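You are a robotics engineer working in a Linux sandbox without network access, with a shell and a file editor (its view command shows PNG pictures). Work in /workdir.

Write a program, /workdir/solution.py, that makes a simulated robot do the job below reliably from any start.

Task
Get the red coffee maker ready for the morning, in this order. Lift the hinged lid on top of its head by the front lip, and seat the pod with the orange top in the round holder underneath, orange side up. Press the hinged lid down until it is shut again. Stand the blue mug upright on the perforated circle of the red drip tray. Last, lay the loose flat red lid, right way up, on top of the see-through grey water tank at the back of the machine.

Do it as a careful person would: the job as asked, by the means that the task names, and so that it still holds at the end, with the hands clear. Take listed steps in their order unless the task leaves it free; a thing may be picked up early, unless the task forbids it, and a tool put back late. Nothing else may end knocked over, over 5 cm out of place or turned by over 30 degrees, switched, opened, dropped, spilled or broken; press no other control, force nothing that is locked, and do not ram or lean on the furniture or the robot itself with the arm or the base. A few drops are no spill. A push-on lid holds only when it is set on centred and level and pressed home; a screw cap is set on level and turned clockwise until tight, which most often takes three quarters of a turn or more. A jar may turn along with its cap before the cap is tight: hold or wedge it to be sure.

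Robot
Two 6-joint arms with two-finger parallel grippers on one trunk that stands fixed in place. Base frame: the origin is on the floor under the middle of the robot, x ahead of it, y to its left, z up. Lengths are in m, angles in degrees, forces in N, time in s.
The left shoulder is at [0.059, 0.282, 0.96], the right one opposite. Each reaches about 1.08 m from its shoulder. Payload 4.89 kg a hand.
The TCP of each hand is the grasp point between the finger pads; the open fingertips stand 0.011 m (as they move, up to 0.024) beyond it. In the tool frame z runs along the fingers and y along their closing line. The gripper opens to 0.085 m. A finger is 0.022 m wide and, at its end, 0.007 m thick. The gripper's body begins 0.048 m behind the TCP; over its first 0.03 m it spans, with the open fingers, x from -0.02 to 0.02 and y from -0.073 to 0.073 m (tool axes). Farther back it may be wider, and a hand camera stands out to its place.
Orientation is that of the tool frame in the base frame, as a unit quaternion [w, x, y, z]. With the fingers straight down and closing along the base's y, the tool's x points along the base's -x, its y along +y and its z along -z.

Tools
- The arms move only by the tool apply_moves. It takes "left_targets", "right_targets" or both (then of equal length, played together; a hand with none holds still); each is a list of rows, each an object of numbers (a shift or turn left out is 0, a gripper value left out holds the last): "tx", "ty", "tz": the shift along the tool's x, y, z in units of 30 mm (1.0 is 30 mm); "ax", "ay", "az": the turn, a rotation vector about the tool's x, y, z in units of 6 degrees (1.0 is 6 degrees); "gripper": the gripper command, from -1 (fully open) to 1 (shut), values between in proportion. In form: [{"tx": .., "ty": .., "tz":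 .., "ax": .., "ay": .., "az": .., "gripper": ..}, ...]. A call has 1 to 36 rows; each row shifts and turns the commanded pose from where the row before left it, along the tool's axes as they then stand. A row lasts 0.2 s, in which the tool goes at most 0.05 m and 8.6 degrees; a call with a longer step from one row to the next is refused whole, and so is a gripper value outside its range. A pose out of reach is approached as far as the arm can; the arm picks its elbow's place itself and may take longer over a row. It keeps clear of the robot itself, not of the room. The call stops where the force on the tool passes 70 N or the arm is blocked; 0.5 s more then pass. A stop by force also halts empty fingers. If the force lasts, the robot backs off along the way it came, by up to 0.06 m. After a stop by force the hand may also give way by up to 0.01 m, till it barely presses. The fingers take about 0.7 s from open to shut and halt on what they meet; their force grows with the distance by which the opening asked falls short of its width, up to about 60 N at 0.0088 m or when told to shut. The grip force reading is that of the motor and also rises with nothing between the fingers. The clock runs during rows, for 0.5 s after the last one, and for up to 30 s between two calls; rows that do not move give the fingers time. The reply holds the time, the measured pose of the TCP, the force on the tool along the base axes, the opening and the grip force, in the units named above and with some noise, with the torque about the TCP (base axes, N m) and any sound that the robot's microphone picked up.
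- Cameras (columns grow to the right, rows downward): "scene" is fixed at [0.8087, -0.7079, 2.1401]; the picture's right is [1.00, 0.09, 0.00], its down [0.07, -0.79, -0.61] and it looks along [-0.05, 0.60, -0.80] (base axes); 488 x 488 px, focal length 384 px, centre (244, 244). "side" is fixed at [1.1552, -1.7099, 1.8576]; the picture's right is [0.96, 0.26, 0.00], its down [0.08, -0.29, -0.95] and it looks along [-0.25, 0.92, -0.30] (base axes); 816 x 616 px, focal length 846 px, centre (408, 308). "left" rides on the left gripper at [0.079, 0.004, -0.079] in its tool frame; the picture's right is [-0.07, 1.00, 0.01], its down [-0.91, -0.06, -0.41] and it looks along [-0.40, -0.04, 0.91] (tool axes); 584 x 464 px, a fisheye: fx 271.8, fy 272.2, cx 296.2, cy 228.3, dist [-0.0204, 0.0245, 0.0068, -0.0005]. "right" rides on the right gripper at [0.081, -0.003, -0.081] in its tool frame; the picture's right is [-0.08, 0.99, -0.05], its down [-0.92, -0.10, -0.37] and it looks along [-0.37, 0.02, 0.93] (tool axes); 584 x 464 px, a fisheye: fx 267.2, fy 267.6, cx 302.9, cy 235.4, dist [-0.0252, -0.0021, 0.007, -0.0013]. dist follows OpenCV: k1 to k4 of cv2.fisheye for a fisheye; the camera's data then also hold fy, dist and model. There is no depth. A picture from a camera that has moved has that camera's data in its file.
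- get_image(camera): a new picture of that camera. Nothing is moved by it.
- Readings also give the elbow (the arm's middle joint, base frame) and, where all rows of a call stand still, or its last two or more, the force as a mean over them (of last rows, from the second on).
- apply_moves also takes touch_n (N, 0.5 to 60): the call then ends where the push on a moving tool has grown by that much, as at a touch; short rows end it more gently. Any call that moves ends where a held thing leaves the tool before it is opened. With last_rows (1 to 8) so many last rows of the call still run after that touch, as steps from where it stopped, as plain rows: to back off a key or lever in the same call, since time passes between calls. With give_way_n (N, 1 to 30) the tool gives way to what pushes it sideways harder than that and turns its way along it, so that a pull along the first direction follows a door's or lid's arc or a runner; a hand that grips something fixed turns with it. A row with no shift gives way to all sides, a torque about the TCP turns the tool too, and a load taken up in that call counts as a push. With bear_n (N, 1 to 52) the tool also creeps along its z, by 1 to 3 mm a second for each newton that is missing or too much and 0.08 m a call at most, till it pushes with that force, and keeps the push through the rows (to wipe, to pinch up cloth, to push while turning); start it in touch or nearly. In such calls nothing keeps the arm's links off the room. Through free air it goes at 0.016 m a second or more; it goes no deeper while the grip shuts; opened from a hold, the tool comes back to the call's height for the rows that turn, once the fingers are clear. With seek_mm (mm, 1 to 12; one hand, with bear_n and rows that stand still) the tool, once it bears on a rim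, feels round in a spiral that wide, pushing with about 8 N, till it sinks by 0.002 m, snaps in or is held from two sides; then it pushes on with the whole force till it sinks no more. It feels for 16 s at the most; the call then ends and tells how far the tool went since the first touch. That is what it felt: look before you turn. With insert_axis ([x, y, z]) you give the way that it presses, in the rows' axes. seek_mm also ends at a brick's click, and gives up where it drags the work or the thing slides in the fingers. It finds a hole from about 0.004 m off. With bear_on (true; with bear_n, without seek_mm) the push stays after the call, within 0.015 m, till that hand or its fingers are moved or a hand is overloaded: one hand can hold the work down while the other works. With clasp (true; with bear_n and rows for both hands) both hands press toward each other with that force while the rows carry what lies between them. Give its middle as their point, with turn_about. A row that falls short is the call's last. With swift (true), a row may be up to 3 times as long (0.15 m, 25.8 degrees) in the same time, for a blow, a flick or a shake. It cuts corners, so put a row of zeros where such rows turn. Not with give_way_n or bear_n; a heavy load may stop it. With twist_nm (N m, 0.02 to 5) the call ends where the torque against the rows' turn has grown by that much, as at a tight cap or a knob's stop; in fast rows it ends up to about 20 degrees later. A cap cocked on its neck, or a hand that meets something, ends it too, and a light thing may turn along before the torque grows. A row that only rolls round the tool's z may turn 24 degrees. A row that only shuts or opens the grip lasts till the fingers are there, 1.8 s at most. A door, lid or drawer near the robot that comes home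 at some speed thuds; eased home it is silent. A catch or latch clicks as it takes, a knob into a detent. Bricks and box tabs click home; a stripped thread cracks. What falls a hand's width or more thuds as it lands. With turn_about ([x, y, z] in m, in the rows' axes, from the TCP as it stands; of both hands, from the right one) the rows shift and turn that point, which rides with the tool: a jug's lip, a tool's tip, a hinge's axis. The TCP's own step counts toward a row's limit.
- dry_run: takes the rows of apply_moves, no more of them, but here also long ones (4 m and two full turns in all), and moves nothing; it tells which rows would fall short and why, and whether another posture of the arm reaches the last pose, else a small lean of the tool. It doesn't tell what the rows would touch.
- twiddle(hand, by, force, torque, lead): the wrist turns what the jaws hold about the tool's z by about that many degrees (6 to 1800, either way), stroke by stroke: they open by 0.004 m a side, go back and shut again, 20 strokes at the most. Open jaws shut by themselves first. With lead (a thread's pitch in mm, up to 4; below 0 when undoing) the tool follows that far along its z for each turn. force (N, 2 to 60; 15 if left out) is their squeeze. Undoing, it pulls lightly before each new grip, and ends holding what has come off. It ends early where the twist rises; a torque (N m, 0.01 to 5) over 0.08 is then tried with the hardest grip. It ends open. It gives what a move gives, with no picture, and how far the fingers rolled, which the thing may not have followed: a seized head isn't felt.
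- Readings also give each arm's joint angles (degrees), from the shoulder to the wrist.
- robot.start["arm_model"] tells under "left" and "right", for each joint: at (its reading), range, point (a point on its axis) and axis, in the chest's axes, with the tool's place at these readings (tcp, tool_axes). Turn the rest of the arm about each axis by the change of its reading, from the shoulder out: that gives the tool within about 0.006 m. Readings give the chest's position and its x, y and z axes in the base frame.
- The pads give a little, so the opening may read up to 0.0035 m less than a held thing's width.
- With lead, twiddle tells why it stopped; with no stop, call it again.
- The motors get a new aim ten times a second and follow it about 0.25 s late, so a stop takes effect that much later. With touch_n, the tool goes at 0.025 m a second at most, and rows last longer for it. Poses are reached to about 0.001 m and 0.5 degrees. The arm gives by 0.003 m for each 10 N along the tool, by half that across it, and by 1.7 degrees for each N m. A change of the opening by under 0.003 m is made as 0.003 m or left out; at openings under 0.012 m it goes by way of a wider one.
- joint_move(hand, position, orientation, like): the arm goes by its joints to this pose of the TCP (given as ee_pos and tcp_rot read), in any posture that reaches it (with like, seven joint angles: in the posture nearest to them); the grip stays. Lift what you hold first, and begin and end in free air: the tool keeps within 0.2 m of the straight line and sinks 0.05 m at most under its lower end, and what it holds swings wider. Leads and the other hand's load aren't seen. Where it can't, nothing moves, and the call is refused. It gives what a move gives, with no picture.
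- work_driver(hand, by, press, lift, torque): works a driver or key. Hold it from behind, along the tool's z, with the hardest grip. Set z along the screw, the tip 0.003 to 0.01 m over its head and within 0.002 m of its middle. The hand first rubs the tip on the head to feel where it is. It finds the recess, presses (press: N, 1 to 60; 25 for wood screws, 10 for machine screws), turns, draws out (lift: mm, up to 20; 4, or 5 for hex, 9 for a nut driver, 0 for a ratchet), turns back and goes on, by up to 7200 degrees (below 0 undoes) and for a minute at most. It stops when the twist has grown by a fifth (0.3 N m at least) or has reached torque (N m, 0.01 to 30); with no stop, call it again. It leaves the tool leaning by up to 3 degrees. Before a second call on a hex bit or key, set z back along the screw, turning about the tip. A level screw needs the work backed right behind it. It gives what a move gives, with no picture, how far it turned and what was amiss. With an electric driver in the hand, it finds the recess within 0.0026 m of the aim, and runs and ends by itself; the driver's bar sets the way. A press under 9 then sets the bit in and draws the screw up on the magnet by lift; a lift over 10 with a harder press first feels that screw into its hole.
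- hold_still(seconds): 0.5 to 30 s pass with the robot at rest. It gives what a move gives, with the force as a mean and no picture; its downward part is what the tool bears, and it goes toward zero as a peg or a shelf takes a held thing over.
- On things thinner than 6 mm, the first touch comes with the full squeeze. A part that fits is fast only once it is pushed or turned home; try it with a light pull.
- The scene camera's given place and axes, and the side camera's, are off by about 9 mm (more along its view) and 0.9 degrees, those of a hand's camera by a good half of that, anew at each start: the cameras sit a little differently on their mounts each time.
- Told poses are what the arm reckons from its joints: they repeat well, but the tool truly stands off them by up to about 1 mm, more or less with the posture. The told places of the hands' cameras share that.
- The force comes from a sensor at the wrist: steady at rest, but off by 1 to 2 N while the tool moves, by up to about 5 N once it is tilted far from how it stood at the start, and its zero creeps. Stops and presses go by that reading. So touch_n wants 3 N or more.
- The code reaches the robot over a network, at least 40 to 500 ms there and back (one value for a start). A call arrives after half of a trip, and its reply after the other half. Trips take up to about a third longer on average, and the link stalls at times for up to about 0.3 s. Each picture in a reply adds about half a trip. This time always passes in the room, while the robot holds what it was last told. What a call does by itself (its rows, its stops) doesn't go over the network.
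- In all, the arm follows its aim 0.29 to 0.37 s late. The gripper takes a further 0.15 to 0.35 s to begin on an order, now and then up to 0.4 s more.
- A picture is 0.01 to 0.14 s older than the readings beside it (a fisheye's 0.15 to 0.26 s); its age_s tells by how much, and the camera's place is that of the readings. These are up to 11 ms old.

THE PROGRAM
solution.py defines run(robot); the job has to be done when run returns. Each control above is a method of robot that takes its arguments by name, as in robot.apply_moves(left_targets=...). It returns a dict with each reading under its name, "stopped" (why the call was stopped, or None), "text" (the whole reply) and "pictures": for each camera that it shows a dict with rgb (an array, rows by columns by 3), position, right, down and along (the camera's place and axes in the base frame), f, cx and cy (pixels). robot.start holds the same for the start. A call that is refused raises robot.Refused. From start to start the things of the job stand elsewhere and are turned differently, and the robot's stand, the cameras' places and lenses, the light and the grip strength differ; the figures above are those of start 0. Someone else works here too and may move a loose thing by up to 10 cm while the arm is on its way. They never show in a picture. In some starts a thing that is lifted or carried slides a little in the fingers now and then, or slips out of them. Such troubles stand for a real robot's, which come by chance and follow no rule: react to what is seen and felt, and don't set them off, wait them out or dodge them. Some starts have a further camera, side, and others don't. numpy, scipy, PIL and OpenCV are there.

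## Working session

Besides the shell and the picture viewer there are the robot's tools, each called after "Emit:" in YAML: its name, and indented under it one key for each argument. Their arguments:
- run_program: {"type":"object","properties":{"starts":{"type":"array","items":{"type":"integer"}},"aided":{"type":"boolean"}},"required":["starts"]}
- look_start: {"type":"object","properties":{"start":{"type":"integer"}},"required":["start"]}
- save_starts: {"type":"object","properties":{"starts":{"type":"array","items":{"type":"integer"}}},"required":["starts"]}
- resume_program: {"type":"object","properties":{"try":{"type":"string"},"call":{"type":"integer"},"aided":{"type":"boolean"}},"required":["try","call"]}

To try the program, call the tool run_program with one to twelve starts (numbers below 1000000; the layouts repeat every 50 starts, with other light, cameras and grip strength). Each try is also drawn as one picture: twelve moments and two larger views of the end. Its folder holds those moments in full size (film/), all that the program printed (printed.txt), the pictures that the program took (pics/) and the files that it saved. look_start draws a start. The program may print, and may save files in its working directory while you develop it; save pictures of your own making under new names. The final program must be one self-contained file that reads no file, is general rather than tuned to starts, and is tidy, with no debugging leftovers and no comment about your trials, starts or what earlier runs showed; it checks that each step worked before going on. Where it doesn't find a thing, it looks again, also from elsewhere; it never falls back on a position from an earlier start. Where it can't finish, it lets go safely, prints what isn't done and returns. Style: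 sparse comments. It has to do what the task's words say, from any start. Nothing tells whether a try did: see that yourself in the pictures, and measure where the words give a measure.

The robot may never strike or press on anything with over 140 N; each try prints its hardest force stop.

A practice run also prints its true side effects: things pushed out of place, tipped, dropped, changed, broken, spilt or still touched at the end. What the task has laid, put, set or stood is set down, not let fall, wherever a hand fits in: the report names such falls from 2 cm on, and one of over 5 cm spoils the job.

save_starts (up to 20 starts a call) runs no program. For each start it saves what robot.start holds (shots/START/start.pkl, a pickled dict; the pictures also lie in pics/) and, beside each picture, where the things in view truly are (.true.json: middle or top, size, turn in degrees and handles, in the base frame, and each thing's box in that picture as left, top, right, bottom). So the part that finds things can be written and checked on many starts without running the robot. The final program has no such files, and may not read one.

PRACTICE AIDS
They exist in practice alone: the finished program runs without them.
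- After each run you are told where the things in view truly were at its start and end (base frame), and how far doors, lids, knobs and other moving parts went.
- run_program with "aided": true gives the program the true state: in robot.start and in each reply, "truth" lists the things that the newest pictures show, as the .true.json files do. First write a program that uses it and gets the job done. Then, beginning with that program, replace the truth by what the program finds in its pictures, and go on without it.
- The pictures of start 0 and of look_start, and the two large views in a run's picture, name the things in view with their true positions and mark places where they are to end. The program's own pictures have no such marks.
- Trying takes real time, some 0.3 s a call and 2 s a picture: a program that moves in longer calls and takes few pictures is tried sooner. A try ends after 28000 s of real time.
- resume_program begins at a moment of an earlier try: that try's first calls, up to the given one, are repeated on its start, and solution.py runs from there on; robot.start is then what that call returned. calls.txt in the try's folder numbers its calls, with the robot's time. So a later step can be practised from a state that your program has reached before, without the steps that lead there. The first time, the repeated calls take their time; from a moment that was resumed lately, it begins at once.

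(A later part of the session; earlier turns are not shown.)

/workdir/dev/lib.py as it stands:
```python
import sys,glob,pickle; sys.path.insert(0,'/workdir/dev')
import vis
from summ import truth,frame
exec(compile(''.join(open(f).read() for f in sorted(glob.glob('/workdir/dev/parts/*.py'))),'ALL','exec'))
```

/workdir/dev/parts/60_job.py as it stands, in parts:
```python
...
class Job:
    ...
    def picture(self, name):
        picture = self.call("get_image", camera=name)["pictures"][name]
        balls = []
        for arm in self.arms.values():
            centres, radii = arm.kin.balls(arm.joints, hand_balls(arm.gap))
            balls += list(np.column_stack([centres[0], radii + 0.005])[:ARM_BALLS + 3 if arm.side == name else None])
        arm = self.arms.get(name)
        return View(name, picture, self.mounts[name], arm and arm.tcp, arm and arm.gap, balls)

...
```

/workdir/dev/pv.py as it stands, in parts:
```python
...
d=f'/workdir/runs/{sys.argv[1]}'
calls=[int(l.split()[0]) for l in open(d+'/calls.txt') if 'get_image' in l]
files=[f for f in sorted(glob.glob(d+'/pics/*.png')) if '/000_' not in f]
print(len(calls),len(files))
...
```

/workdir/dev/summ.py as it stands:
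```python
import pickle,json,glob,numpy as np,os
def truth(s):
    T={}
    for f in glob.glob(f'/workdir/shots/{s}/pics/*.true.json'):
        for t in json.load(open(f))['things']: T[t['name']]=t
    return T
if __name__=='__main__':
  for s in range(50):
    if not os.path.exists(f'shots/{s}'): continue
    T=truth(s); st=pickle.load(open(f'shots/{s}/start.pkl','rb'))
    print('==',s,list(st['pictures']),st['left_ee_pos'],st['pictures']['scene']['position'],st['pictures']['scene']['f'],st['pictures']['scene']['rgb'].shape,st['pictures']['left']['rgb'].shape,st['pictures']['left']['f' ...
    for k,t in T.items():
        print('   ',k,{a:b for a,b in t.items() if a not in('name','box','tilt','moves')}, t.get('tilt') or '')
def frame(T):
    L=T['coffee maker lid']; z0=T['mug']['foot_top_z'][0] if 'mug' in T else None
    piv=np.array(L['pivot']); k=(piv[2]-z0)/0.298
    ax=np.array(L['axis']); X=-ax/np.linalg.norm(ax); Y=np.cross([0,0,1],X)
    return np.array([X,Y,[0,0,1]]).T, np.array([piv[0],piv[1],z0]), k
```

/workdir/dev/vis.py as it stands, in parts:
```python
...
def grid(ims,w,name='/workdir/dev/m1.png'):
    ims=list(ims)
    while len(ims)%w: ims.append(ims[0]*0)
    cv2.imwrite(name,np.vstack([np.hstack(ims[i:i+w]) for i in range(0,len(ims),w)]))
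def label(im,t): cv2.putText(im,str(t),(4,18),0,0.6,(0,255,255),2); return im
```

Emit:
run_program:
  starts: [2049,2050,2051,2052,2053,2054,2055,2056,2057,2058,2059,2060]

```text
start 2049: the program ran to its end; ended at 372 s after 198 calls; force stops 0; side effects: none; picture: runs/046_start2049/film.png
truly, at the start (base frame, m): coffee maker lid middle [0.837, 0.287, 1.211], turned to -0.0 degrees (shut 0.0, open 80.0); mild coffee pod middle [0.724, 0.046, 0.913], turned -101.0 degrees; mug middle [0.727, -0.401, 0.936], turned 152.0 degrees; drip tray top [0.818, 0.24, 0.923], turned -11.0 degrees; water tank lid middle [0.916, -0.036, 0.901], turned 112.0 degrees; coffee maker water tank middle [0.911, 0.432, 1.055], turned 160.0 degrees
truly, at the end (base frame, m): coffee maker lid middle [0.837, 0.287, 1.212], turned to 0.3 degrees (shut 0.0, open 80.0); mild coffee pod middle [0.832, 0.272, 1.17], turned -114.0 degrees; pod holder top [0.831, 0.271, 1.148], turned -20.0 degrees; mug middle [0.806, 0.252, 0.97], turned 157.0 degrees; drip tray top [0.818, 0.24, 0.923], turned -11.0 degrees; water tank lid middle [0.913, 0.432, 1.167], turned 160.0 degrees; coffee maker water tank middle [0.911, 0.432, 1.055], turned 160.0 degrees
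truly, parts that move: coffee maker lid turns from 0 (shut) to 80 (open) degrees: -0 at the start, -0 to 76.5 on the way, 0.3 at the end; eight ounce brew button slides from 0 (shut) to 2 (open) mm: -0 at the start, -0 to -0 on the way, -0 at the end; six ounce brew button slides from 0 (shut) to 2 (open) mm: -0 at the start, -0 to -0 on the way, -0 at the end; coffee maker power button slides from 0 (shut) to 2 (open) mm: -0 at the start, -0 to -0 on the way, -0 at the end; tap lever turns from 0 (shut) to 55 (open) degrees: 0 at the start, 0 to 0 on the way, 0 at the end; tap spout turns from 0 (shut) to -60 (open) degrees: 0 at the start, 0 to 0 on the way, 0 at the end; drying rack link turns from 0 (shut) to 85 (open) degrees: -0 at the start, -0 to -0 on the way, -0 at the end; drying rack link turns from 0 (shut) to 85 (open) degrees: -0 at the start, -0 to -0 on the way, -0 at the end
The coffee maker is ready.

start 2050: the program ran to its end; ended at 476 s after 261 calls; force stops 0; side effects: none; picture: runs/046_start2050/film.png
truly, at the start (base frame, m): coffee maker lid middle [0.873, 0.19, 1.343], turned to -0.0 degrees (shut 0.0, open 80.0); mild coffee pod middle [0.841, -0.068, 1.046], turned -44.0 degrees; pod holder top [0.865, 0.175, 1.28], turned -28.0 degrees; mug middle [0.644, -0.504, 1.076], turned -8.0 degrees; drip tray top [0.848, 0.155, 1.062], turned -33.0 degrees; water tank lid middle [0.878, -0.203, 1.034], turned -44.0 degrees; coffee maker water tank middle [0.966, 0.319, 1.187], turned 153.0 degrees; pod coffee maker middle [0.923, 0.239, 1.171], turned -28.0 degrees; coffee maker drip tray middle [0.864, 0.142, 1.043], turned -33.0 degrees
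truly, at the end (base frame, m): coffee maker lid middle [0.873, 0.19, 1.344], turned to 0.3 degrees (shut 0.0, open 80.0); mild coffee pod middle [0.863, 0.173, 1.303], turned -31.0 degrees; pod holder top [0.865, 0.175, 1.28], turned -28.0 degrees; mug middle [0.836, 0.167, 1.116], turned 137.0 degrees; drip tray top [0.848, 0.155, 1.062], turned -33.0 degrees; water tank lid middle [0.968, 0.322, 1.3], turned -28.0 degrees; coffee maker water tank middle [0.966, 0.319, 1.187], turned 153.0 degrees
truly, parts that move: coffee maker lid turns from 0 (shut) to 80 (open) degrees: -0 at the start, -0 to 76.1 on the way, 0.3 at the end; eight ounce brew button slides from 0 (shut) to 2 (open) mm: -0 at the start, -0 to -0 on the way, -0 at the end; six ounce brew button slides from 0 (shut) to 2 (open) mm: -0 at the start, -0 to -0 on the way, -0 at the end; coffee maker power button slides from 0 (shut) to 2 (open) mm: -0 at the start, -0 to -0 on the way, -0 at the end; tap lever turns from 0 (shut) to 55 (open) degrees: 0 at the start, 0 to 0 on the way, 0 at the end; tap spout turns from 0 (shut) to -60 (open) degrees: 0 at the start, 0 to 0 on the way, 0 at the end; drying rack link turns from 0 (shut) to 85 (open) degrees: -0 at the start, -0 to -0 on the way, -0 at the end; drying rack link turns from 0 (shut) to 85 (open) degrees: -0 at the start, -0 to -0 on the way, -0 at the end
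The coffee maker is ready.

start 2051: the program ran to its end; ended at 372 s after 179 calls; force stops 0; side effects: none; picture: runs/046_start2051/film.png
truly, at the start (base frame, m): coffee maker lid middle [0.8, 0.362, 1.223], turned to -0.0 degrees (shut 0.0, open 80.0); mild coffee pod middle [0.698, 0.029, 0.928], turned -19.0 degrees; pod holder top [0.794, 0.346, 1.16], turned -19.0 degrees; mug middle [0.713, -0.389, 0.952], turned -152.0 degrees; drip tray top [0.786, 0.32, 0.939], turned -14.0 degrees; water tank lid middle [0.88, -0.013, 0.916], turned -114.0 degrees; coffee maker water tank middle [0.873, 0.506, 1.068], turned 161.0 degrees
truly, at the end (base frame, m): coffee maker lid middle [0.799, 0.362, 1.223], turned to 0.3 degrees (shut 0.0, open 80.0); mild coffee pod middle [0.794, 0.345, 1.182], turned -16.0 degrees; pod holder top [0.794, 0.346, 1.16], turned -20.0 degrees; mug middle [0.781, 0.304, 0.986], turned -104.0 degrees; drip tray top [0.786, 0.32, 0.939], turned -14.0 degrees; water tank lid middle [0.874, 0.504, 1.179], turned -20.0 degrees; coffee maker water tank middle [0.873, 0.505, 1.068], turned 160.0 degrees
truly, parts that move: coffee maker lid turns from 0 (shut) to 80 (open) degrees: -0 at the start, -0 to 76.3 on the way, 0.3 at the end; eight ounce brew button slides from 0 (shut) to 2 (open) mm: -0 at the start, -0 to -0 on the way, -0 at the end; six ounce brew button slides from 0 (shut) to 2 (open) mm: -0 at the start, -0 to -0 on the way, -0 at the end; coffee maker power button slides from 0 (shut) to 2 (open) mm: -0 at the start, -0 to -0 on the way, -0 at the end; tap lever turns from 0 (shut) to 55 (open) degrees: 0 at the start, 0 to 0 on the way, 0 at the end; tap spout turns from 0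 (shut) to -60 (open) degrees: 0 at the start, 0 to 0 on the way, 0 at the end; drying rack link turns from 0 (shut) to 85 (open) degrees: -0 at the start, -0 to -0 on the way, -0 at the end; drying rack link turns from 0 (shut) to 85 (open) degrees: -0 at the start, -0 to -0 on the way, -0 at the end
The coffee maker is ready.

start 2052: the program ran to its end; ended at 344 s after 162 calls; force stops 0; side effects: none; picture: runs/046_start2052/film.png
truly, at the start (base frame, m): coffee maker lid middle [0.813, 0.37, 1.11], turned to -0.0 degrees (shut 0.0, open 80.0); mild coffee pod middle [0.715, 0.119, 0.838], turned -123.0 degrees; mug middle [0.778, -0.162, 0.86], turned -70.0 degrees; drip tray top [0.797, 0.34, 0.848], turned -31.0 degrees; water tank lid middle [0.853, 0.061, 0.828], turned 180.0 degrees; coffee maker water tank middle [0.879, 0.504, 0.967], turned 161.0 degrees
truly, at the end (base frame, m): coffee maker lid middle [0.813, 0.37, 1.11], turned to 0.3 degrees (shut 0.0, open 80.0); mild coffee pod middle [0.807, 0.355, 1.073], turned -124.0 degrees; pod holder top [0.808, 0.355, 1.052], turned -19.0 degrees; mug middle [0.797, 0.325, 0.891], turned -95.0 degrees; drip tray top [0.797, 0.34, 0.848], turned -31.0 degrees; water tank lid middle [0.878, 0.504, 1.07], turned 161.0 degrees; coffee maker water tank middle [0.879, 0.503, 0.967], turned 161.0 degrees
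truly, parts that move: coffee maker lid turns from 0 (shut) to 80 (open) degrees: -0 at the start, -0 to 76.2 on the way, 0.3 at the end; eight ounce brew button slides from 0 (shut) to 2 (open) mm: -0 at the start, -0 to -0 on the way, -0 at the end; six ounce brew button slides from 0 (shut) to 2 (open) mm: -0 at the start, -0 to -0 on the way, -0 at the end; coffee maker power button slides from 0 (shut) to 2 (open) mm: -0 at the start, -0 to -0 on the way, -0 at the end; tap lever turns from 0 (shut) to 55 (open) degrees: 0 at the start, 0 to 0 on the way, 0 at the end; tap spout turns from 0 (shut) to -60 (open) degrees: 0 at the start, 0 to 0 on the way, 0 at the end; drying rack link turns from 0 (shut) to 85 (open) degrees: -0 at the start, -0 to -0 on the way, -0 at the end; drying rack link turns from 0 (shut) to 85 (open) degrees: -0 at the start, -0 to -0 on the way, -0 at the end
The coffee maker is ready.

start 2053: the program ran to its end; ended at 421 s after 200 calls; force stops 0; side effects: none; picture: runs/046_start2053/film.png
truly, at the start (base frame, m): coffee maker lid middle [0.865, 0.152, 1.221], turned to -0.0 degrees (shut 0.0, open 80.0); mild coffee pod middle [0.772, -0.064, 0.944], turned -103.0 degrees; mug middle [0.606, -0.477, 0.97], turned 37.0 degrees; drip tray top [0.843, 0.116, 0.957], turned -28.0 degrees; water tank lid middle [0.864, -0.128, 0.933], turned 71.0 degrees; coffee maker water tank middle [0.96, 0.27, 1.075], turned 149.0 degrees
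truly, at the end (base frame, m): coffee maker lid middle [0.865, 0.152, 1.221], turned to 0.3 degrees (shut 0.0, open 80.0); mild coffee pod middle [0.858, 0.138, 1.183], turned -104.0 degrees; mug middle [0.839, 0.102, 1.006], turned -107.0 degrees; drip tray top [0.843, 0.116, 0.957], turned -28.0 degrees; water tank lid middle [0.961, 0.269, 1.18], turned 150.0 degrees; coffee maker water tank middle [0.96, 0.27, 1.075], turned 149.0 degrees
truly, parts that move: coffee maker lid turns from 0 (shut) to 80 (open) degrees: -0 at the start, -0 to 76.9 on the way, 0.3 at the end; eight ounce brew button slides from 0 (shut) to 2 (open) mm: -0 at the start, -0 to -0 on the way, -0 at the end; six ounce brew button slides from 0 (shut) to 2 (open) mm: -0 at the start, -0 to -0 on the way, -0 at the end; coffee maker power button slides from 0 (shut) to 2 (open) mm: -0 at the start, -0 to -0 on the way, -0 at the end; tap lever turns from 0 (shut) to 55 (open) degrees: 0 at the start, 0 to 0 on the way, 0 at the end; tap spout turns from 0 (shut) to -60 (open) degrees: 0 at the start, 0 to 0 on the way, 0 at the end; drying rack link turns from 0 (shut) to 85 (open) degrees: -0 at the start, -0 to -0 on the way, -0 at the end
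The coffee maker is ready.

start 2054: the program ran to its end; ended at 343 s after 174 calls; force stops 0; side effects: none; picture: runs/046_start2054/film.png
truly, at the start (base frame, m): coffee maker lid middle [0.447, 0.767, 1.39], turned to -0.0 degrees (shut 0.0, open 80.0); mild coffee pod middle [0.537, 0.496, 1.083], turned 16.0 degrees; mug middle [0.632, 0.336, 1.114], turned -100.0 degrees; drip tray top [0.463, 0.72, 1.099], turned 24.0 degrees; water tank lid middle [0.733, 0.502, 1.071], turned -123.0 degrees; coffee maker water tank middle [0.421, 0.934, 1.229], turned -163.0 degrees; pod coffee maker middle [0.449, 0.84, 1.212], turned 16.0 degrees; coffee maker drip tray middle [0.484, 0.726, 1.08], turned 24.0 degrees; eight ounce brew button middle [0.516, 0.815, 1.228], slid to -0.0 (shut 0.0, open 0.002); six ounce brew button middle [0.516, 0.815, 1.193], slid to -0.0 (shut 0.0, open 0.002); coffee maker power button middle [0.516, 0.815, 1.154], slid to -0.0 (shut 0.0, open 0.002); coffee maker plug middle [0.431, 1.017, 1.081], turned -52.0 degrees; paper towel roll middle [0.357, 1.157, 1.23], turned 84.0 degrees
truly, at the end (base frame, m): coffee maker lid middle [0.447, 0.768, 1.391], turned to 0.2 degrees (shut 0.0, open 80.0); mild coffee pod middle [0.453, 0.749, 1.348], turned 12.0 degrees; mug middle [0.46, 0.703, 1.155], turned -98.0 degrees; drip tray top [0.463, 0.72, 1.099], turned 24.0 degrees; water tank lid middle [0.423, 0.933, 1.345], turned 16.0 degrees; coffee maker water tank middle [0.421, 0.934, 1.229], turned -163.0 degrees
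truly, parts that move: coffee maker lid turns from 0 (shut) to 80 (open) degrees: -0 at the start, -0 to 76.2 on the way, 0.2 at the end; eight ounce brew button slides from 0 (shut) to 2 (open) mm: -0 at the start, -0 to -0 on the way, -0 at the end; six ounce brew button slides from 0 (shut) to 2 (open) mm: -0 at the start, -0 to -0 on the way, -0 at the end; coffee maker power button slides from 0 (shut) to 2 (open) mm: -0 at the start, -0 to -0 on the way, -0 at the end; tap spout turns from 0 (shut) to -60 (open) degrees: 0 at the start, 0 to 0 on the way, 0 at the end; tap lever turns from 0 (shut) to 55 (open) degrees: 0 at the start, 0 to 0 on the way, 0 at the end; drying rack link turns from 0 (shut) to 85 (open) degrees: -0 at the start, -0 to -0 on the way, -0 at the end; drying rack link turns from 0 (shut) to 85 (open) degrees: -0 at the start, -0 to -0 on the way, -0 at the end
The coffee maker is ready.

start 2055: the program ran to its end; ended at 342 s after 181 calls; force stops 0; side effects: none; picture: runs/046_start2055/film.png
truly, at the start (base frame, m): coffee maker lid middle [0.888, 0.088, 1.213], turned to -0.0 degrees (shut 0.0, open 80.0); mild coffee pod middle [0.724, -0.184, 0.942], turned 180.0 degrees; pod holder top [0.88, 0.074, 1.155], turned -32.0 degrees; mug middle [0.657, -0.291, 0.969], turned -142.0 degrees; drip tray top [0.86, 0.056, 0.956], turned -23.0 degrees; water tank lid middle [0.861, -0.241, 0.931], turned -4.0 degrees; coffee maker water tank middle [0.982, 0.202, 1.071], turned 148.0 degrees
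truly, at the end (base frame, m): coffee maker lid middle [0.888, 0.088, 1.213], turned to 0.3 degrees (shut 0.0, open 80.0); mild coffee pod middle [0.878, 0.072, 1.176], turned -92.0 degrees; pod holder top [0.88, 0.074, 1.155], turned -32.0 degrees; mug middle [0.852, 0.045, 1.005], turned -126.0 degrees; drip tray top [0.86, 0.056, 0.956], turned -23.0 degrees; water tank lid middle [0.983, 0.202, 1.173], turned -31.0 degrees; coffee maker water tank middle [0.982, 0.202, 1.071], turned 148.0 degrees
truly, parts that move: coffee maker lid turns from 0 (shut) to 80 (open) degrees: -0 at the start, -0 to 76.7 on the way, 0.3 at the end; eight ounce brew button slides from 0 (shut) to 2 (open) mm: -0 at the start, -0 to -0 on the way, -0 at the end; six ounce brew button slides from 0 (shut) to 2 (open) mm: -0 at the start, -0 to -0 on the way, -0 at the end; coffee maker power button slides from 0 (shut) to 2 (open) mm: -0 at the start, -0 to -0 on the way, -0 at the end; tap spout turns from 0 (shut) to -60 (open) degrees: 0 at the start, 0 to 0 on the way, 0 at the end; tap lever turns from 0 (shut) to 55 (open) degrees: 0 at the start, 0 to 0 on the way, 0 at the end; drying rack link turns from 0 (shut) to 85 (open) degrees: 0 at the start, 0 to 0 on the way, 0 at the end; drying rack link turns from 0 (shut) to 85 (open) degrees: 0 at the start, 0 to 0 on the way, 0 at the end
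The coffee maker is ready.

start 2056: the program ran to its end; ended at 466 s after 192 calls; force stops 0; side effects: none; picture: runs/046_start2056/film.png
truly, at the start (base frame, m): coffee maker lid middle [0.817, 0.336, 1.294], turned to -0.0 degrees (shut 0.0, open 80.0); mild coffee pod middle [0.684, -0.025, 0.989], turned 131.0 degrees; mug middle [0.784, -0.245, 1.016], turned 125.0 degrees; drip tray top [0.798, 0.277, 1.004], turned -1.0 degrees; water tank lid middle [0.894, -0.008, 0.978], turned 171.0 degrees; coffee maker water tank middle [0.889, 0.486, 1.134], turned 162.0 degrees
truly, at the end (base frame, m): coffee maker lid middle [0.817, 0.336, 1.294], turned to 0.2 degrees (shut 0.0, open 80.0); mild coffee pod middle [0.811, 0.32, 1.252], turned 139.0 degrees; pod holder top [0.812, 0.319, 1.229], turned -18.0 degrees; mug middle [0.782, 0.29, 1.055], turned 149.0 degrees; drip tray top [0.798, 0.277, 1.004], turned -1.0 degrees; water tank lid middle [0.89, 0.487, 1.249], turned 162.0 degrees; coffee maker water tank middle [0.889, 0.486, 1.134], turned 162.0 degrees
truly, parts that move: coffee maker lid turns from 0 (shut) to 80 (open) degrees: -0 at the start, -0 to 76.7 on the way, 0.2 at the end; eight ounce brew button slides from 0 (shut) to 2 (open) mm: -0 at the start, -0 to -0 on the way, -0 at the end; six ounce brew button slides from 0 (shut) to 2 (open) mm: -0 at the start, -0 to -0 on the way, -0 at the end; coffee maker power button slides from 0 (shut) to 2 (open) mm: -0 at the start, -0 to -0 on the way, -0 at the end; tap spout turns from 0 (shut) to -60 (open) degrees: 0 at the start, 0 to 0 on the way, 0 at the end; tap lever turns from 0 (shut) to 55 (open) degrees: 0 at the start, 0 to 0 on the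 way, 0 at the end; drying rack link turns from 0 (shut) to 85 (open) degrees: -0 at the start, -0 to -0 on the way, -0 at the end; drying rack link turns from 0 (shut) to 85 (open) degrees: -0 at the start, -0 to -0 on the way, -0 at the end
The coffee maker is ready.

start 2057: the program ran to its end; ended at 294 s after 154 calls; force stops 0; side effects: none; picture: runs/046_start2057/film.png
truly, at the start (base frame, m): coffee maker lid middle [0.835, 0.196, 1.099], turned to -0.0 degrees (shut 0.0, open 80.0); mild coffee pod middle [0.724, 0.017, 0.827], turned 120.0 degrees; mug middle [0.714, -0.435, 0.848], turned -123.0 degrees; drip tray top [0.817, 0.154, 0.836], turned -43.0 degrees; water tank lid middle [0.856, -0.102, 0.816], turned -22.0 degrees; coffee maker water tank middle [0.915, 0.321, 0.956], turned 155.0 degrees
truly, at the end (base frame, m): coffee maker lid middle [0.835, 0.196, 1.099], turned to 0.3 degrees (shut 0.0, open 80.0); mild coffee pod middle [0.827, 0.183, 1.061], turned 117.0 degrees; pod holder top [0.828, 0.181, 1.041], turned -25.0 degrees; mug middle [0.814, 0.139, 0.879], turned -100.0 degrees; drip tray top [0.817, 0.154, 0.836], turned -43.0 degrees; water tank lid middle [0.914, 0.321, 1.058], turned -25.0 degrees; coffee maker water tank middle [0.915, 0.32, 0.956], turned 155.0 degrees
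truly, parts that move: coffee maker lid turns from 0 (shut) to 80 (open) degrees: -0 at the start, -0 to 76.9 on the way, 0.3 at the end; eight ounce brew button slides from 0 (shut) to 2 (open) mm: -0 at the start, -0 to -0 on the way, -0 at the end; six ounce brew button slides from 0 (shut) to 2 (open) mm: -0 at the start, -0 to -0 on the way, -0 at the end; coffee maker power button slides from 0 (shut) to 2 (open) mm: -0 at the start, -0 to -0 on the way, -0 at the end; tap lever turns from 0 (shut) to 55 (open) degrees: 0 at the start, 0 to 0 on the way, 0 at the end; tap spout turns from 0 (shut) to -60 (open) degrees: 0 at the start, 0 to 0 on the way, 0 at the end; drying rack link turns from 0 (shut) to 85 (open) degrees: 0 at the start, 0 to 0 on the way, 0 at the end; drying rack link turns from 0 (shut) to 85 (open) degrees: 0 at the start, 0 to 0 on the way, 0 at the end
The coffee maker is ready.

start 2058: the program ran to its end; ended at 344 s after 189 calls; force stops 0; side effects: none; picture: runs/046_start2058/film.png
truly, at the start (base frame, m): coffee maker lid middle [0.847, 0.264, 1.208], turned to -0.0 degrees (shut 0.0, open 80.0); mild coffee pod middle [0.688, 0.067, 0.933], turned -76.0 degrees; pod holder top [0.841, 0.249, 1.149], turned -24.0 degrees; mug middle [0.812, -0.363, 0.959], turned -97.0 degrees; drip tray top [0.819, 0.225, 0.946], turned -11.0 degrees; water tank lid middle [0.866, -0.034, 0.922], turned 52.0 degrees; coffee maker water tank middle [0.926, 0.392, 1.063], turned 156.0 degrees
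truly, at the end (base frame, m): coffee maker lid middle [0.846, 0.264, 1.208], turned to 0.3 degrees (shut 0.0, open 80.0); mild coffee pod middle [0.841, 0.249, 1.17], turned -91.0 degrees; pod holder top [0.84, 0.249, 1.149], turned -24.0 degrees; mug middle [0.817, 0.208, 0.994], turned -99.0 degrees; drip tray top [0.819, 0.225, 0.946], turned -11.0 degrees; water tank lid middle [0.925, 0.391, 1.167], turned 156.0 degrees; coffee maker water tank middle [0.926, 0.392, 1.063], turned 156.0 degrees
truly, parts that move: coffee maker lid turns from 0 (shut) to 80 (open) degrees: -0 at the start, -0 to 76.4 on the way, 0.3 at the end; eight ounce brew button slides from 0 (shut) to 2 (open) mm: -0 at the start, -0 to -0 on the way, -0 at the end; six ounce brew button slides from 0 (shut) to 2 (open) mm: -0 at the start, -0 to -0 on the way, -0 at the end; coffee maker power button slides from 0 (shut) to 2 (open) mm: -0 at the start, -0 to -0 on the way, -0 at the end; tap spout turns from 0 (shut) to -60 (open) degrees: 0 at the start, 0 to 0 on the way, 0 at the end; tap lever turns from 0 (shut) to 55 (open) degrees: 0 at the start, 0 to 0 on the way, 0 at the end; drying rack link turns from 0 (shut) to 85 (open) degrees: -0 at the start, -0 to -0 on the way, -0 at the end; drying rack link turns from 0 (shut) to 85 (open) degrees: -0 at the start, -0 to -0 on the way, -0 at the end
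The coffee maker is ready.

start 2059: the program ran to its end; ended at 394 s after 200 calls; force stops 0; side effects: none; picture: runs/046_start2059/film.png
truly, at the start (base frame, m): coffee maker lid middle [0.873, 0.272, 1.296], turned to -0.0 degrees (shut 0.0, open 80.0); mild coffee pod middle [0.755, -0.023, 1.001], turned -85.0 degrees; mug middle [0.681, -0.405, 1.029], turned -167.0 degrees; drip tray top [0.849, 0.218, 1.015], turned -6.0 degrees; water tank lid middle [0.897, -0.14, 0.989], turned -66.0 degrees; coffee maker water tank middle [0.961, 0.407, 1.141], turned 155.0 degrees; pod coffee maker middle [0.921, 0.323, 1.125], turned -25.0 degrees; coffee maker drip tray middle [0.87, 0.213, 0.997], turned -6.0 degrees; eight ounce brew button middle [0.953, 0.261, 1.14], slid to -0.0 (shut 0.0, open 0.002)
truly, at the end (base frame, m): coffee maker lid middle [0.873, 0.272, 1.297], turned to 0.3 degrees (shut 0.0, open 80.0); mild coffee pod middle [0.865, 0.256, 1.256], turned -62.0 degrees; pod holder top [0.866, 0.256, 1.233], turned -25.0 degrees; mug middle [0.845, 0.202, 1.066], turned -110.0 degrees; drip tray top [0.849, 0.218, 1.015], turned -6.0 degrees; water tank lid middle [0.961, 0.406, 1.253], turned -25.0 degrees; coffee maker water tank middle [0.961, 0.407, 1.141], turned 155.0 degrees
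truly, parts that move: coffee maker lid turns from 0 (shut) to 80 (open) degrees: -0 at the start, -0 to 76.8 on the way, 0.3 at the end; eight ounce brew button slides from 0 (shut) to 2 (open) mm: -0 at the start, -0 to -0 on the way, -0 at the end; six ounce brew button slides from 0 (shut) to 2 (open) mm: -0 at the start, -0 to -0 on the way, -0 at the end; coffee maker power button slides from 0 (shut) to 2 (open) mm: -0 at the start, -0 to -0 on the way, -0 at the end; tap lever turns from 0 (shut) to 55 (open) degrees: 0 at the start, 0 to 0 on the way, 0 at the end; tap spout turns from 0 (shut) to -60 (open) degrees: 0 at the start, 0 to 0 on the way, 0 at the end; drying rack link turns from 0 (shut) to 85 (open) degrees: 0 at the start, 0 to 0 on the way, 0 at the end
The coffee maker is ready.

start 2060: the program ran to its end; ended at 465 s after 232 calls; force stops 0; side effects: none; picture: runs/046_start2060/film.png
truly, at the start (base frame, m): coffee maker lid middle [0.808, 0.163, 1.295], turned to -0.0 degrees (shut 0.0, open 80.0); mild coffee pod middle [0.745, -0.093, 0.992], turned -27.0 degrees; pod holder top [0.8, 0.148, 1.231], turned -28.0 degrees; mug middle [0.56, -0.291, 1.019], turned -7.0 degrees; drip tray top [0.782, 0.115, 1.003], turned -43.0 degrees; water tank lid middle [0.826, -0.244, 0.98], turned -29.0 degrees; coffee maker water tank middle [0.905, 0.298, 1.136], turned 152.0 degrees; pod coffee maker middle [0.86, 0.213, 1.12], turned -28.0 degrees; eight ounce brew button middle [0.89, 0.149, 1.134], slid to -0.0 (shut 0.0, open 0.002); coffee maker drip tray middle [0.796, 0.099, 0.986], turned -43.0 degrees
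truly, at the end (base frame, m): coffee maker lid middle [0.808, 0.164, 1.296], turned to 0.3 degrees (shut 0.0, open 80.0); mild coffee pod middle [0.798, 0.147, 1.254], turned -28.0 degrees; pod holder top [0.799, 0.148, 1.231], turned -29.0 degrees; mug middle [0.785, 0.097, 1.054], turned -83.0 degrees; drip tray top [0.782, 0.115, 1.003], turned -43.0 degrees; water tank lid middle [0.907, 0.297, 1.25], turned -28.0 degrees; coffee maker water tank middle [0.907, 0.297, 1.136], turned 152.0 degrees
truly, parts that move: coffee maker lid turns from 0 (shut) to 80 (open) degrees: -0 at the start, -0 to 76.6 on the way, 0.3 at the end; eight ounce brew button slides from 0 (shut) to 2 (open) mm: -0 at the start, -0 to -0 on the way, -0 at the end; tap lever turns from 0 (shut) to 55 (open) degrees: 0 at the start, 0 to 0 on the way, 0 at the end; coffee maker power button slides from 0 (shut) to 2 (open) mm: -0 at the start, -0 to -0 on the way, -0 at the end; tap spout turns from 0 (shut) to -60 (open) degrees: 0 at the start, 0 to 0 on the way, 0 at the end; six ounce brew button slides from 0 (shut) to 2 (open) mm: -0 at the start, -0 to -0 on the way, -0 at the end; drying rack link turns from 0 (shut) to 85 (open) degrees: -0 at the start, -0 to -0 on the way, -0 at the end; drying rack link turns from 0 (shut) to 85 (open) degrees: -0 at the start, -0 to -0 on the way, -0 at the end
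The coffee maker is ready.
```

```bash
cd /workdir/dev; cat > audit.py <<'E'
import sys,glob,cv2,os
from lib import *
lost=[];pods=[]
for d in sorted(glob.glob('/workdir/runs/04[56]_*')):
    L=[l.split() for l in open(d+'/calls.txt')]
    files=[f for f in sorted(glob.glob(d+'/pics/*.png')) if '/000_' not in f]
    seq=[];k=0
    for l in L:
        if l[3]=='get_image': seq.append((int(l[0]),float(l[1]),files[k])); k+=1
        else: seq.append((int(l[0]),float(l[1]),None))
    s=''.join('m' if f is None else 'S' if 'scene' in f or 'side' in f else 'h' for _,_,f in seq)
    print(d[-4:],s)
    i=s.find('mmmmmmmmm')
    j=s.rfind('h',0,i)
    pods.append(vis.label(cv2.resize(cv2.imread(seq[j][2])[60:400,120:480],(250,236)),d[-4:]))
    import re
    for mt in re.finditer('(?=hmm[Sh])',s):
        i=mt.start()
        if s[i+3]=='S' and i>30: lost.append(vis.label(cv2.resize(cv2.imread(seq[i][2]),(375,298)),f'{d[-4:]} c{seq[i][0]}'))
vis.grid(pods,6,'/workdir/dev/m2.png'); print(len(lost)); vis.grid(lost,4)
E
python3 audit.py
```

```text
1037 hhSmmhmhmhmhmhmmmmmmmhSmmmmmmhSSmmhmmhmhmhmhmhmhmhmmhmmmmmhmhmmmmmmmmmmmmmmhSmhmhSSmmhmhmhSmhmhmhmhmhmhmhmmmmmhmhSmhmhmhmhmhmmhmmmmmSmhmmhmhmhmhmhmhmhmmmmmSmhmhmhmhmhmmhmmSmhmhmhmhmhmhmhmhmhmhmmhmmmmmhmhmhm
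1038 hhSmmhmhmhmhmhmmmmmmmhSmmmmmmhSSmmhmmhmhmhmhmhmhmhmmhmmmmmhmhmmmmmmmmmmmmmmhSmhmhSSmmhmhmhSmhmhmhmhmhmhmhmhmmmmmhmhSmhmmhmhmhmhmhmhmhmhmhmhmhmmhmmmmmhmhmhm
1039 hhSmmhmhmhmhmhmmmmmmmhSmmmmmmhSSmmhmmhmhmhmhmhmhmhmhmmhmmmmmhmhmmmmmmmmmmmmmmhSmhmhSSmmhmhmhSmhmhmhmhmhmhmhmhmhmhmmmmmhmhSmhmhmhmhmhmhmmhmmmmmSmhmmhmhmhmhmhmhmhmhmhmhmhmmhmmmmmhmhmhm
1040 hhSmmhmhmhmhmhmmmmmmmhSmmmmmmhSSmhmhmhmhmhmhmhmmhmmSmhmhmhmhmmhmhmhmhmhmhmmhmmmmmSmmhmhmhmhmhmhmhmhmhmhmmhmmmmmSmhmhmhmhmhmhmhmhmhmmhmmmmmhmhmmmmmmmmmmmmmmmhSmhmhSSmmhmhmhSmhmhmhmhmhmhmhmhmmmmmSmmhmhmhSmhmhmhmhmhmhmmmmmhmhSmhmmhmhmhmhmmhmmSmmhmmhmhmhmhmmhmmmmmSmmhmhmhmhmhmhmhmhmmhmmmmmSmhmhmhmhmhmhmhmhmhmhmmmmmSmhmhmhmhmhmhmhmhmhmhmmmmmSmhmhmhmhmhmhmhmhmhmhmmmmmSmhmhmhmhmhmhmhmhmhmmhmmmmmhmhmhm
1041 hhSmmhmhmhmhmhmmmmmmmhSmmmmmmhSSmmhmmhmhmhmhmmhmmSmhmhmhmhmhmhmhmhmhmmhmmmmmhmhmmmmmmmmmmmmmmhSmhmhSSmmhmhmhSmhmhmhmhmhmhmhmhmmmmmhmhSmhmmhmhmhmhmmhmmSmmhmmhmhmhmhmhmhmmhmmmmmSmhmhmhmhmhmhmhmhmhmhmmhmmmmmhmhmhm
1042 hhSmmhmhmhmhmhmmmmmmmhSmmmmmmhSSmmhmmhmhmhmhmhmhmhmhmhmmhmmmmmhmhmmmmmmmmmmmmmmmmmhSmhmhSSmmhmhmhSmhmhmhmhmmhmmmmmSmhmhmhSmmhmhmhmhmhmhmhmmmmmhmhSmmhmhmhmhmhmhmmhmmmmmSmhmmhmhmhmhmhmhmhmhmhmhmhmmhmmmmmhmhmhm
1043 hhSmmhmhmhmhmhmmmmmmmhSmmmmmmhSSmmhmmhmhmhmhmhmhmhmhmhmhmmhmmmmmhmhmmmmmmmmmmmmmmhSmhmhSSmmhmhmhSmhmhmhmhmhmhmhmmmmmhmhSmhmhmhmhmhmmhmmmmmSmhmmhmhmhmhmhmhmhmhmhmhmhmhmmhmmmmmmmmmmmmmmmmmmmmmmmmmmhmhmhm
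1044 hhSmmhmhmhmhmhmmmmmmmhSmmmmmmhSSmmhmmhmhmhmhmhmhmhmhmhmmhmmmmmhmhmmmmmmmmmmmmmmmmmmmmmmmhSmhmhSSmmhmhmhSmhmhmhmhmhmhmhmmmmmhmhSmhmmhmhmhmhmmhmmmmmSmhmmhmhmhmhmhmhmhmhmhmhmhmmhmmmmmhmhmhm
1045 hhSmmhmhmhmhmhmmmmmmmhSmmmmmmhSSmmhmmhSmmhmmhmhmhmhmhmhmhmhmhmhmhmmhmmmmmhmhmmmmmmmmmmmmmmmmmhSmhmhSSmmhmhmhSmhmhmhmhmmhmmSmhmhmhSmhmhmhmhmmhmmSmhmhmhSmmhmhmhmhmhmhmmmmmhmhSmmhmhmhmhmhmmhmmmmmSmhmmhmhmhmhmmhmmSmhmhmhmhmhmhmhmhmhmhmhmhmmmmmSmhmhmhmhmhmhmhmhmhmmhmmmmmhmhmhm
1046 hhSmmhmhmhmhmhmmmmmmmhSmmmmmmhSSmmhmmhmhmhmhmhmhmhmhmhmmhmmmmmhmhmmmmmmmmmmmmmmmhSmhmhSSmmhmhmhSmhmhmhmhmhmhmhmhmmmmmhmhSmhmhmhmhmhmmSmhmhmhmhmhmhmmhmmmmmSmhmmhmhmhmhmhmhmhmhmhmhmhmmhmmmmmhmhmhm
1047 hhSmmhmhmhmhmhmmmmmmmhSmmmmmmhSSmmhmmhmhmhmhmhmhmhmhmmhmmmmmhmhmmmmmmmmmmmmmmmmhSmhmhSSmmhmhmhSmmhmhmhmhmhmhmhmmmmmhmhSmmhmhmhmhmhmmhmmmmmSmhmmhmhmhmhmhmhmhmhmhmhmmhmmmmmhmhmhm
1048 hhSmmhmhmhmhmhmmmmmmmhSmmmmmmhSSmhmhmhmhmhmhmhmhmhmmhmmmmmhmhmmmmmmmmmmmmmmmmmhSmhmhSSmmhmhmhSmhmhmhmhmhmhmhmhmhmmmmmhmhSmhmhmhmhmhmhmmhmmmmmSmmhmhmhmhmhmhmhmhmhmhmhmhmmhmmmmmhmhmhm
2049 hhSmmhmhmhmhmhmmmmmmmhSmmmmmmhSSmhmhmhmhmhmhmhmhmhmmhmmmmmhmhmmmmmmmmmmmmmmhSmhmhSSmmhmhmhSmhmhmhmhmhmhmhmhmhmmmmmhmhSmhmmhmhmhmhmmhmmmmmSmmhmmhmhmhmhmhmhmhmhmmmmmSmhmhmhmhmhmhmhmhmhmhmmhmmmmmhmhmhm
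2050 hhSmmhmhmhmhmhmmmmmmmhSmmmmmmhSSmmhmmhmhmhmhmhmhmhmmhmmmmmhmhmmmmmmmmmmmmmmmhSmhmhSSmmhmhmhSmhmhmhmhmhmhmmmmmSmhmhmhSmmhmhmhmhmhmhmhmmmmmhmhSmmhmhmhmhmhmmhmmmmmSmhmmhmhmhmhmhmhmhmhmhmhmhmmhmmmmmmmmmmmmmmmmmmmmmmmmmmhmhmhmhmhmhmhmhmmmmmmmmmmmmmmmmmmmmmmmmmhmhmhm
2051 hhSmmhmhmhmhmhmmmmmmmhSmmmmmmhSSmhmhmhmhmhmhmhmhmhmhmmhmmmmmhmhmmmmmmmmmmmmmhSmhmhSSmmhmhmhSmhmhmhmhmhmhmhmhmhmmmmmhmhSmhmhmhmhmhmmhmmmmmSmhmmhmhmhmhmhmhmhmhmhmhmhmhmmhmmmmmhmhmhm
2052 hhSmmhmhmhmhmhmmmmmmmhSmmmmmmhSSmhmhmhmhmhmhmhmhmhmhmhmmhmmmmmhmhmmmmmmmmmmmmmmmmmhSmhmhSSmmhmhmhSmhmhmhmhmhmhmhmhmmmmmhmhSmmhmhmhmhmhmhmhmhmhmhmhmhmmhmmmmmhmhmhm
2053 hhSmmhmhmhmhmhmmmmmmmhSmmmmmmhSSmmhmmhmhmhmhmhmhmhmmhmmmmmhmhmmmmmmmmmmmmmmmmmmhSmhmhSSmmhmhmhSmhmhmhmhmhmhmhmhmhmmmmmhmhSmhmhmhmhmhmmhmmmmmSmhmmhmhmhmhmhmhmhmhmhmmmmmSmhmhmhmhmhmhmhmhmhmmhmmmmmhmhmhm
2054 hhSmmhmhmhmhmhmmmmmmmhSmmmmmmhSSmmhmhmhmhmhmhmhmhmhmmhmmmmmhmhmmmmmmmmmmmmmmmhSmhmhSSmhmhmhSmhmhmhmhmhmhmhmmmmmhmhSmhmhmhmhmhmmhmmmmmSmhmhmhmhmhmhmhmhmhmhmhmhmhmmhmmmmmhmhmhm
2055 hhSmmhmhmhmhmhmmmmmmmhSmmmmmmhSSmmhmmhmhmhmhmhmhmhmhmmhmmmmmhmhmmmmmmmmmmmmmmhSmhmhSSmmhmhhmhmhmhmhSmhmhmhmhmhmhmhmmmmmhmhSmhmhmhmhmhmmhmmmmmSmhmmhmhmhmhmhmhmhmhmhmhmhmmhmmmmmhmhmhm
2056 hhSmmhmhmhmhmhmmmmmmmhSmmmmmmhSSmmhmmhmhmSmmhmmhmhmhmhmhmhmhmhmhmmhmmmmmhmhmmmmmmmmmmmmmmhSmhmhSSmmhmhmhSmmhmhmhmhmhmhmhmhmmmmmhmhSmmhmhmhmhmhmmhmmmmmSmhmmhmhmhmhmhmhmhmhmhmhmhmhmmhmmmmmhmhmhm
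2057 hhSmmhmhmhmhmhmmmmmmmhSmmmmmmhSSmhmhmhmhmhmhmhmhmmhmmmmmhmhmmmmmmmmmmmmmmmhSmhmhSSmmhmhmhSmhmhmhmhmhmhmhmhmmmmmhmhSmhmmhmhmhmhmhmhmhmhmhmhmhmmhmmmmmhmhmhm
2058 hhSmmhmhmhmhmhmmmmmmmhSmmmmmmhSSmhmhmhmhmhmhmhmhmhmhmhmmhmmmmmhmhmmmmmmmmmmmmmmmmmmmmmmmmmhSmhmhSSmmhmhmhSmhmhmhmhmhmhmhmhmmmmmhmhSmhmhmhmhmhmmhmmmmmSmhmmhmhmhmhmhmhmhmhmhmhmhmmhmmmmmhmhmhm
2059 hhSmmhmhmhmhmhmmmmmmmhSmmmmmmhSSmmhmmhmhmhmhmhmhmhmhmmhmmmmmhmhmmmmmmmmmmmmmmmhSmhmhSSmmhmhmhSmhmhmhmhmhmhmhmhmhmmmmmhmhSmhmhmhmhmhmmhmmmmmSmhmmhmhmhmhmhmhmmhmmmmmSmhmhmhmhmhmhmhmhmhmhmhmmhmmmmmhmhmhm
2060 hhSmmhmhmhmhmhmmmmmmmhSmmmmmmhSSmmhmmhmhmhmhmhmhmhmhmhmhmmhmmmmmhmhmmmmmmmmmmmmmmmmmmmmmmmmmmmhSmhmhSSmmhmhmhSmhmhmhmhmhmhmhmmmmmhmhSmhmhmhmhmhmmhmmmmmSmhmmhmhmhmhmhmhmmmmmSmmhmmhmhmhmhmhmhmhmhmhmhmmhmmmmmmmmmmmmmmmmmmmmmmmmmmhmhmhm
9
```

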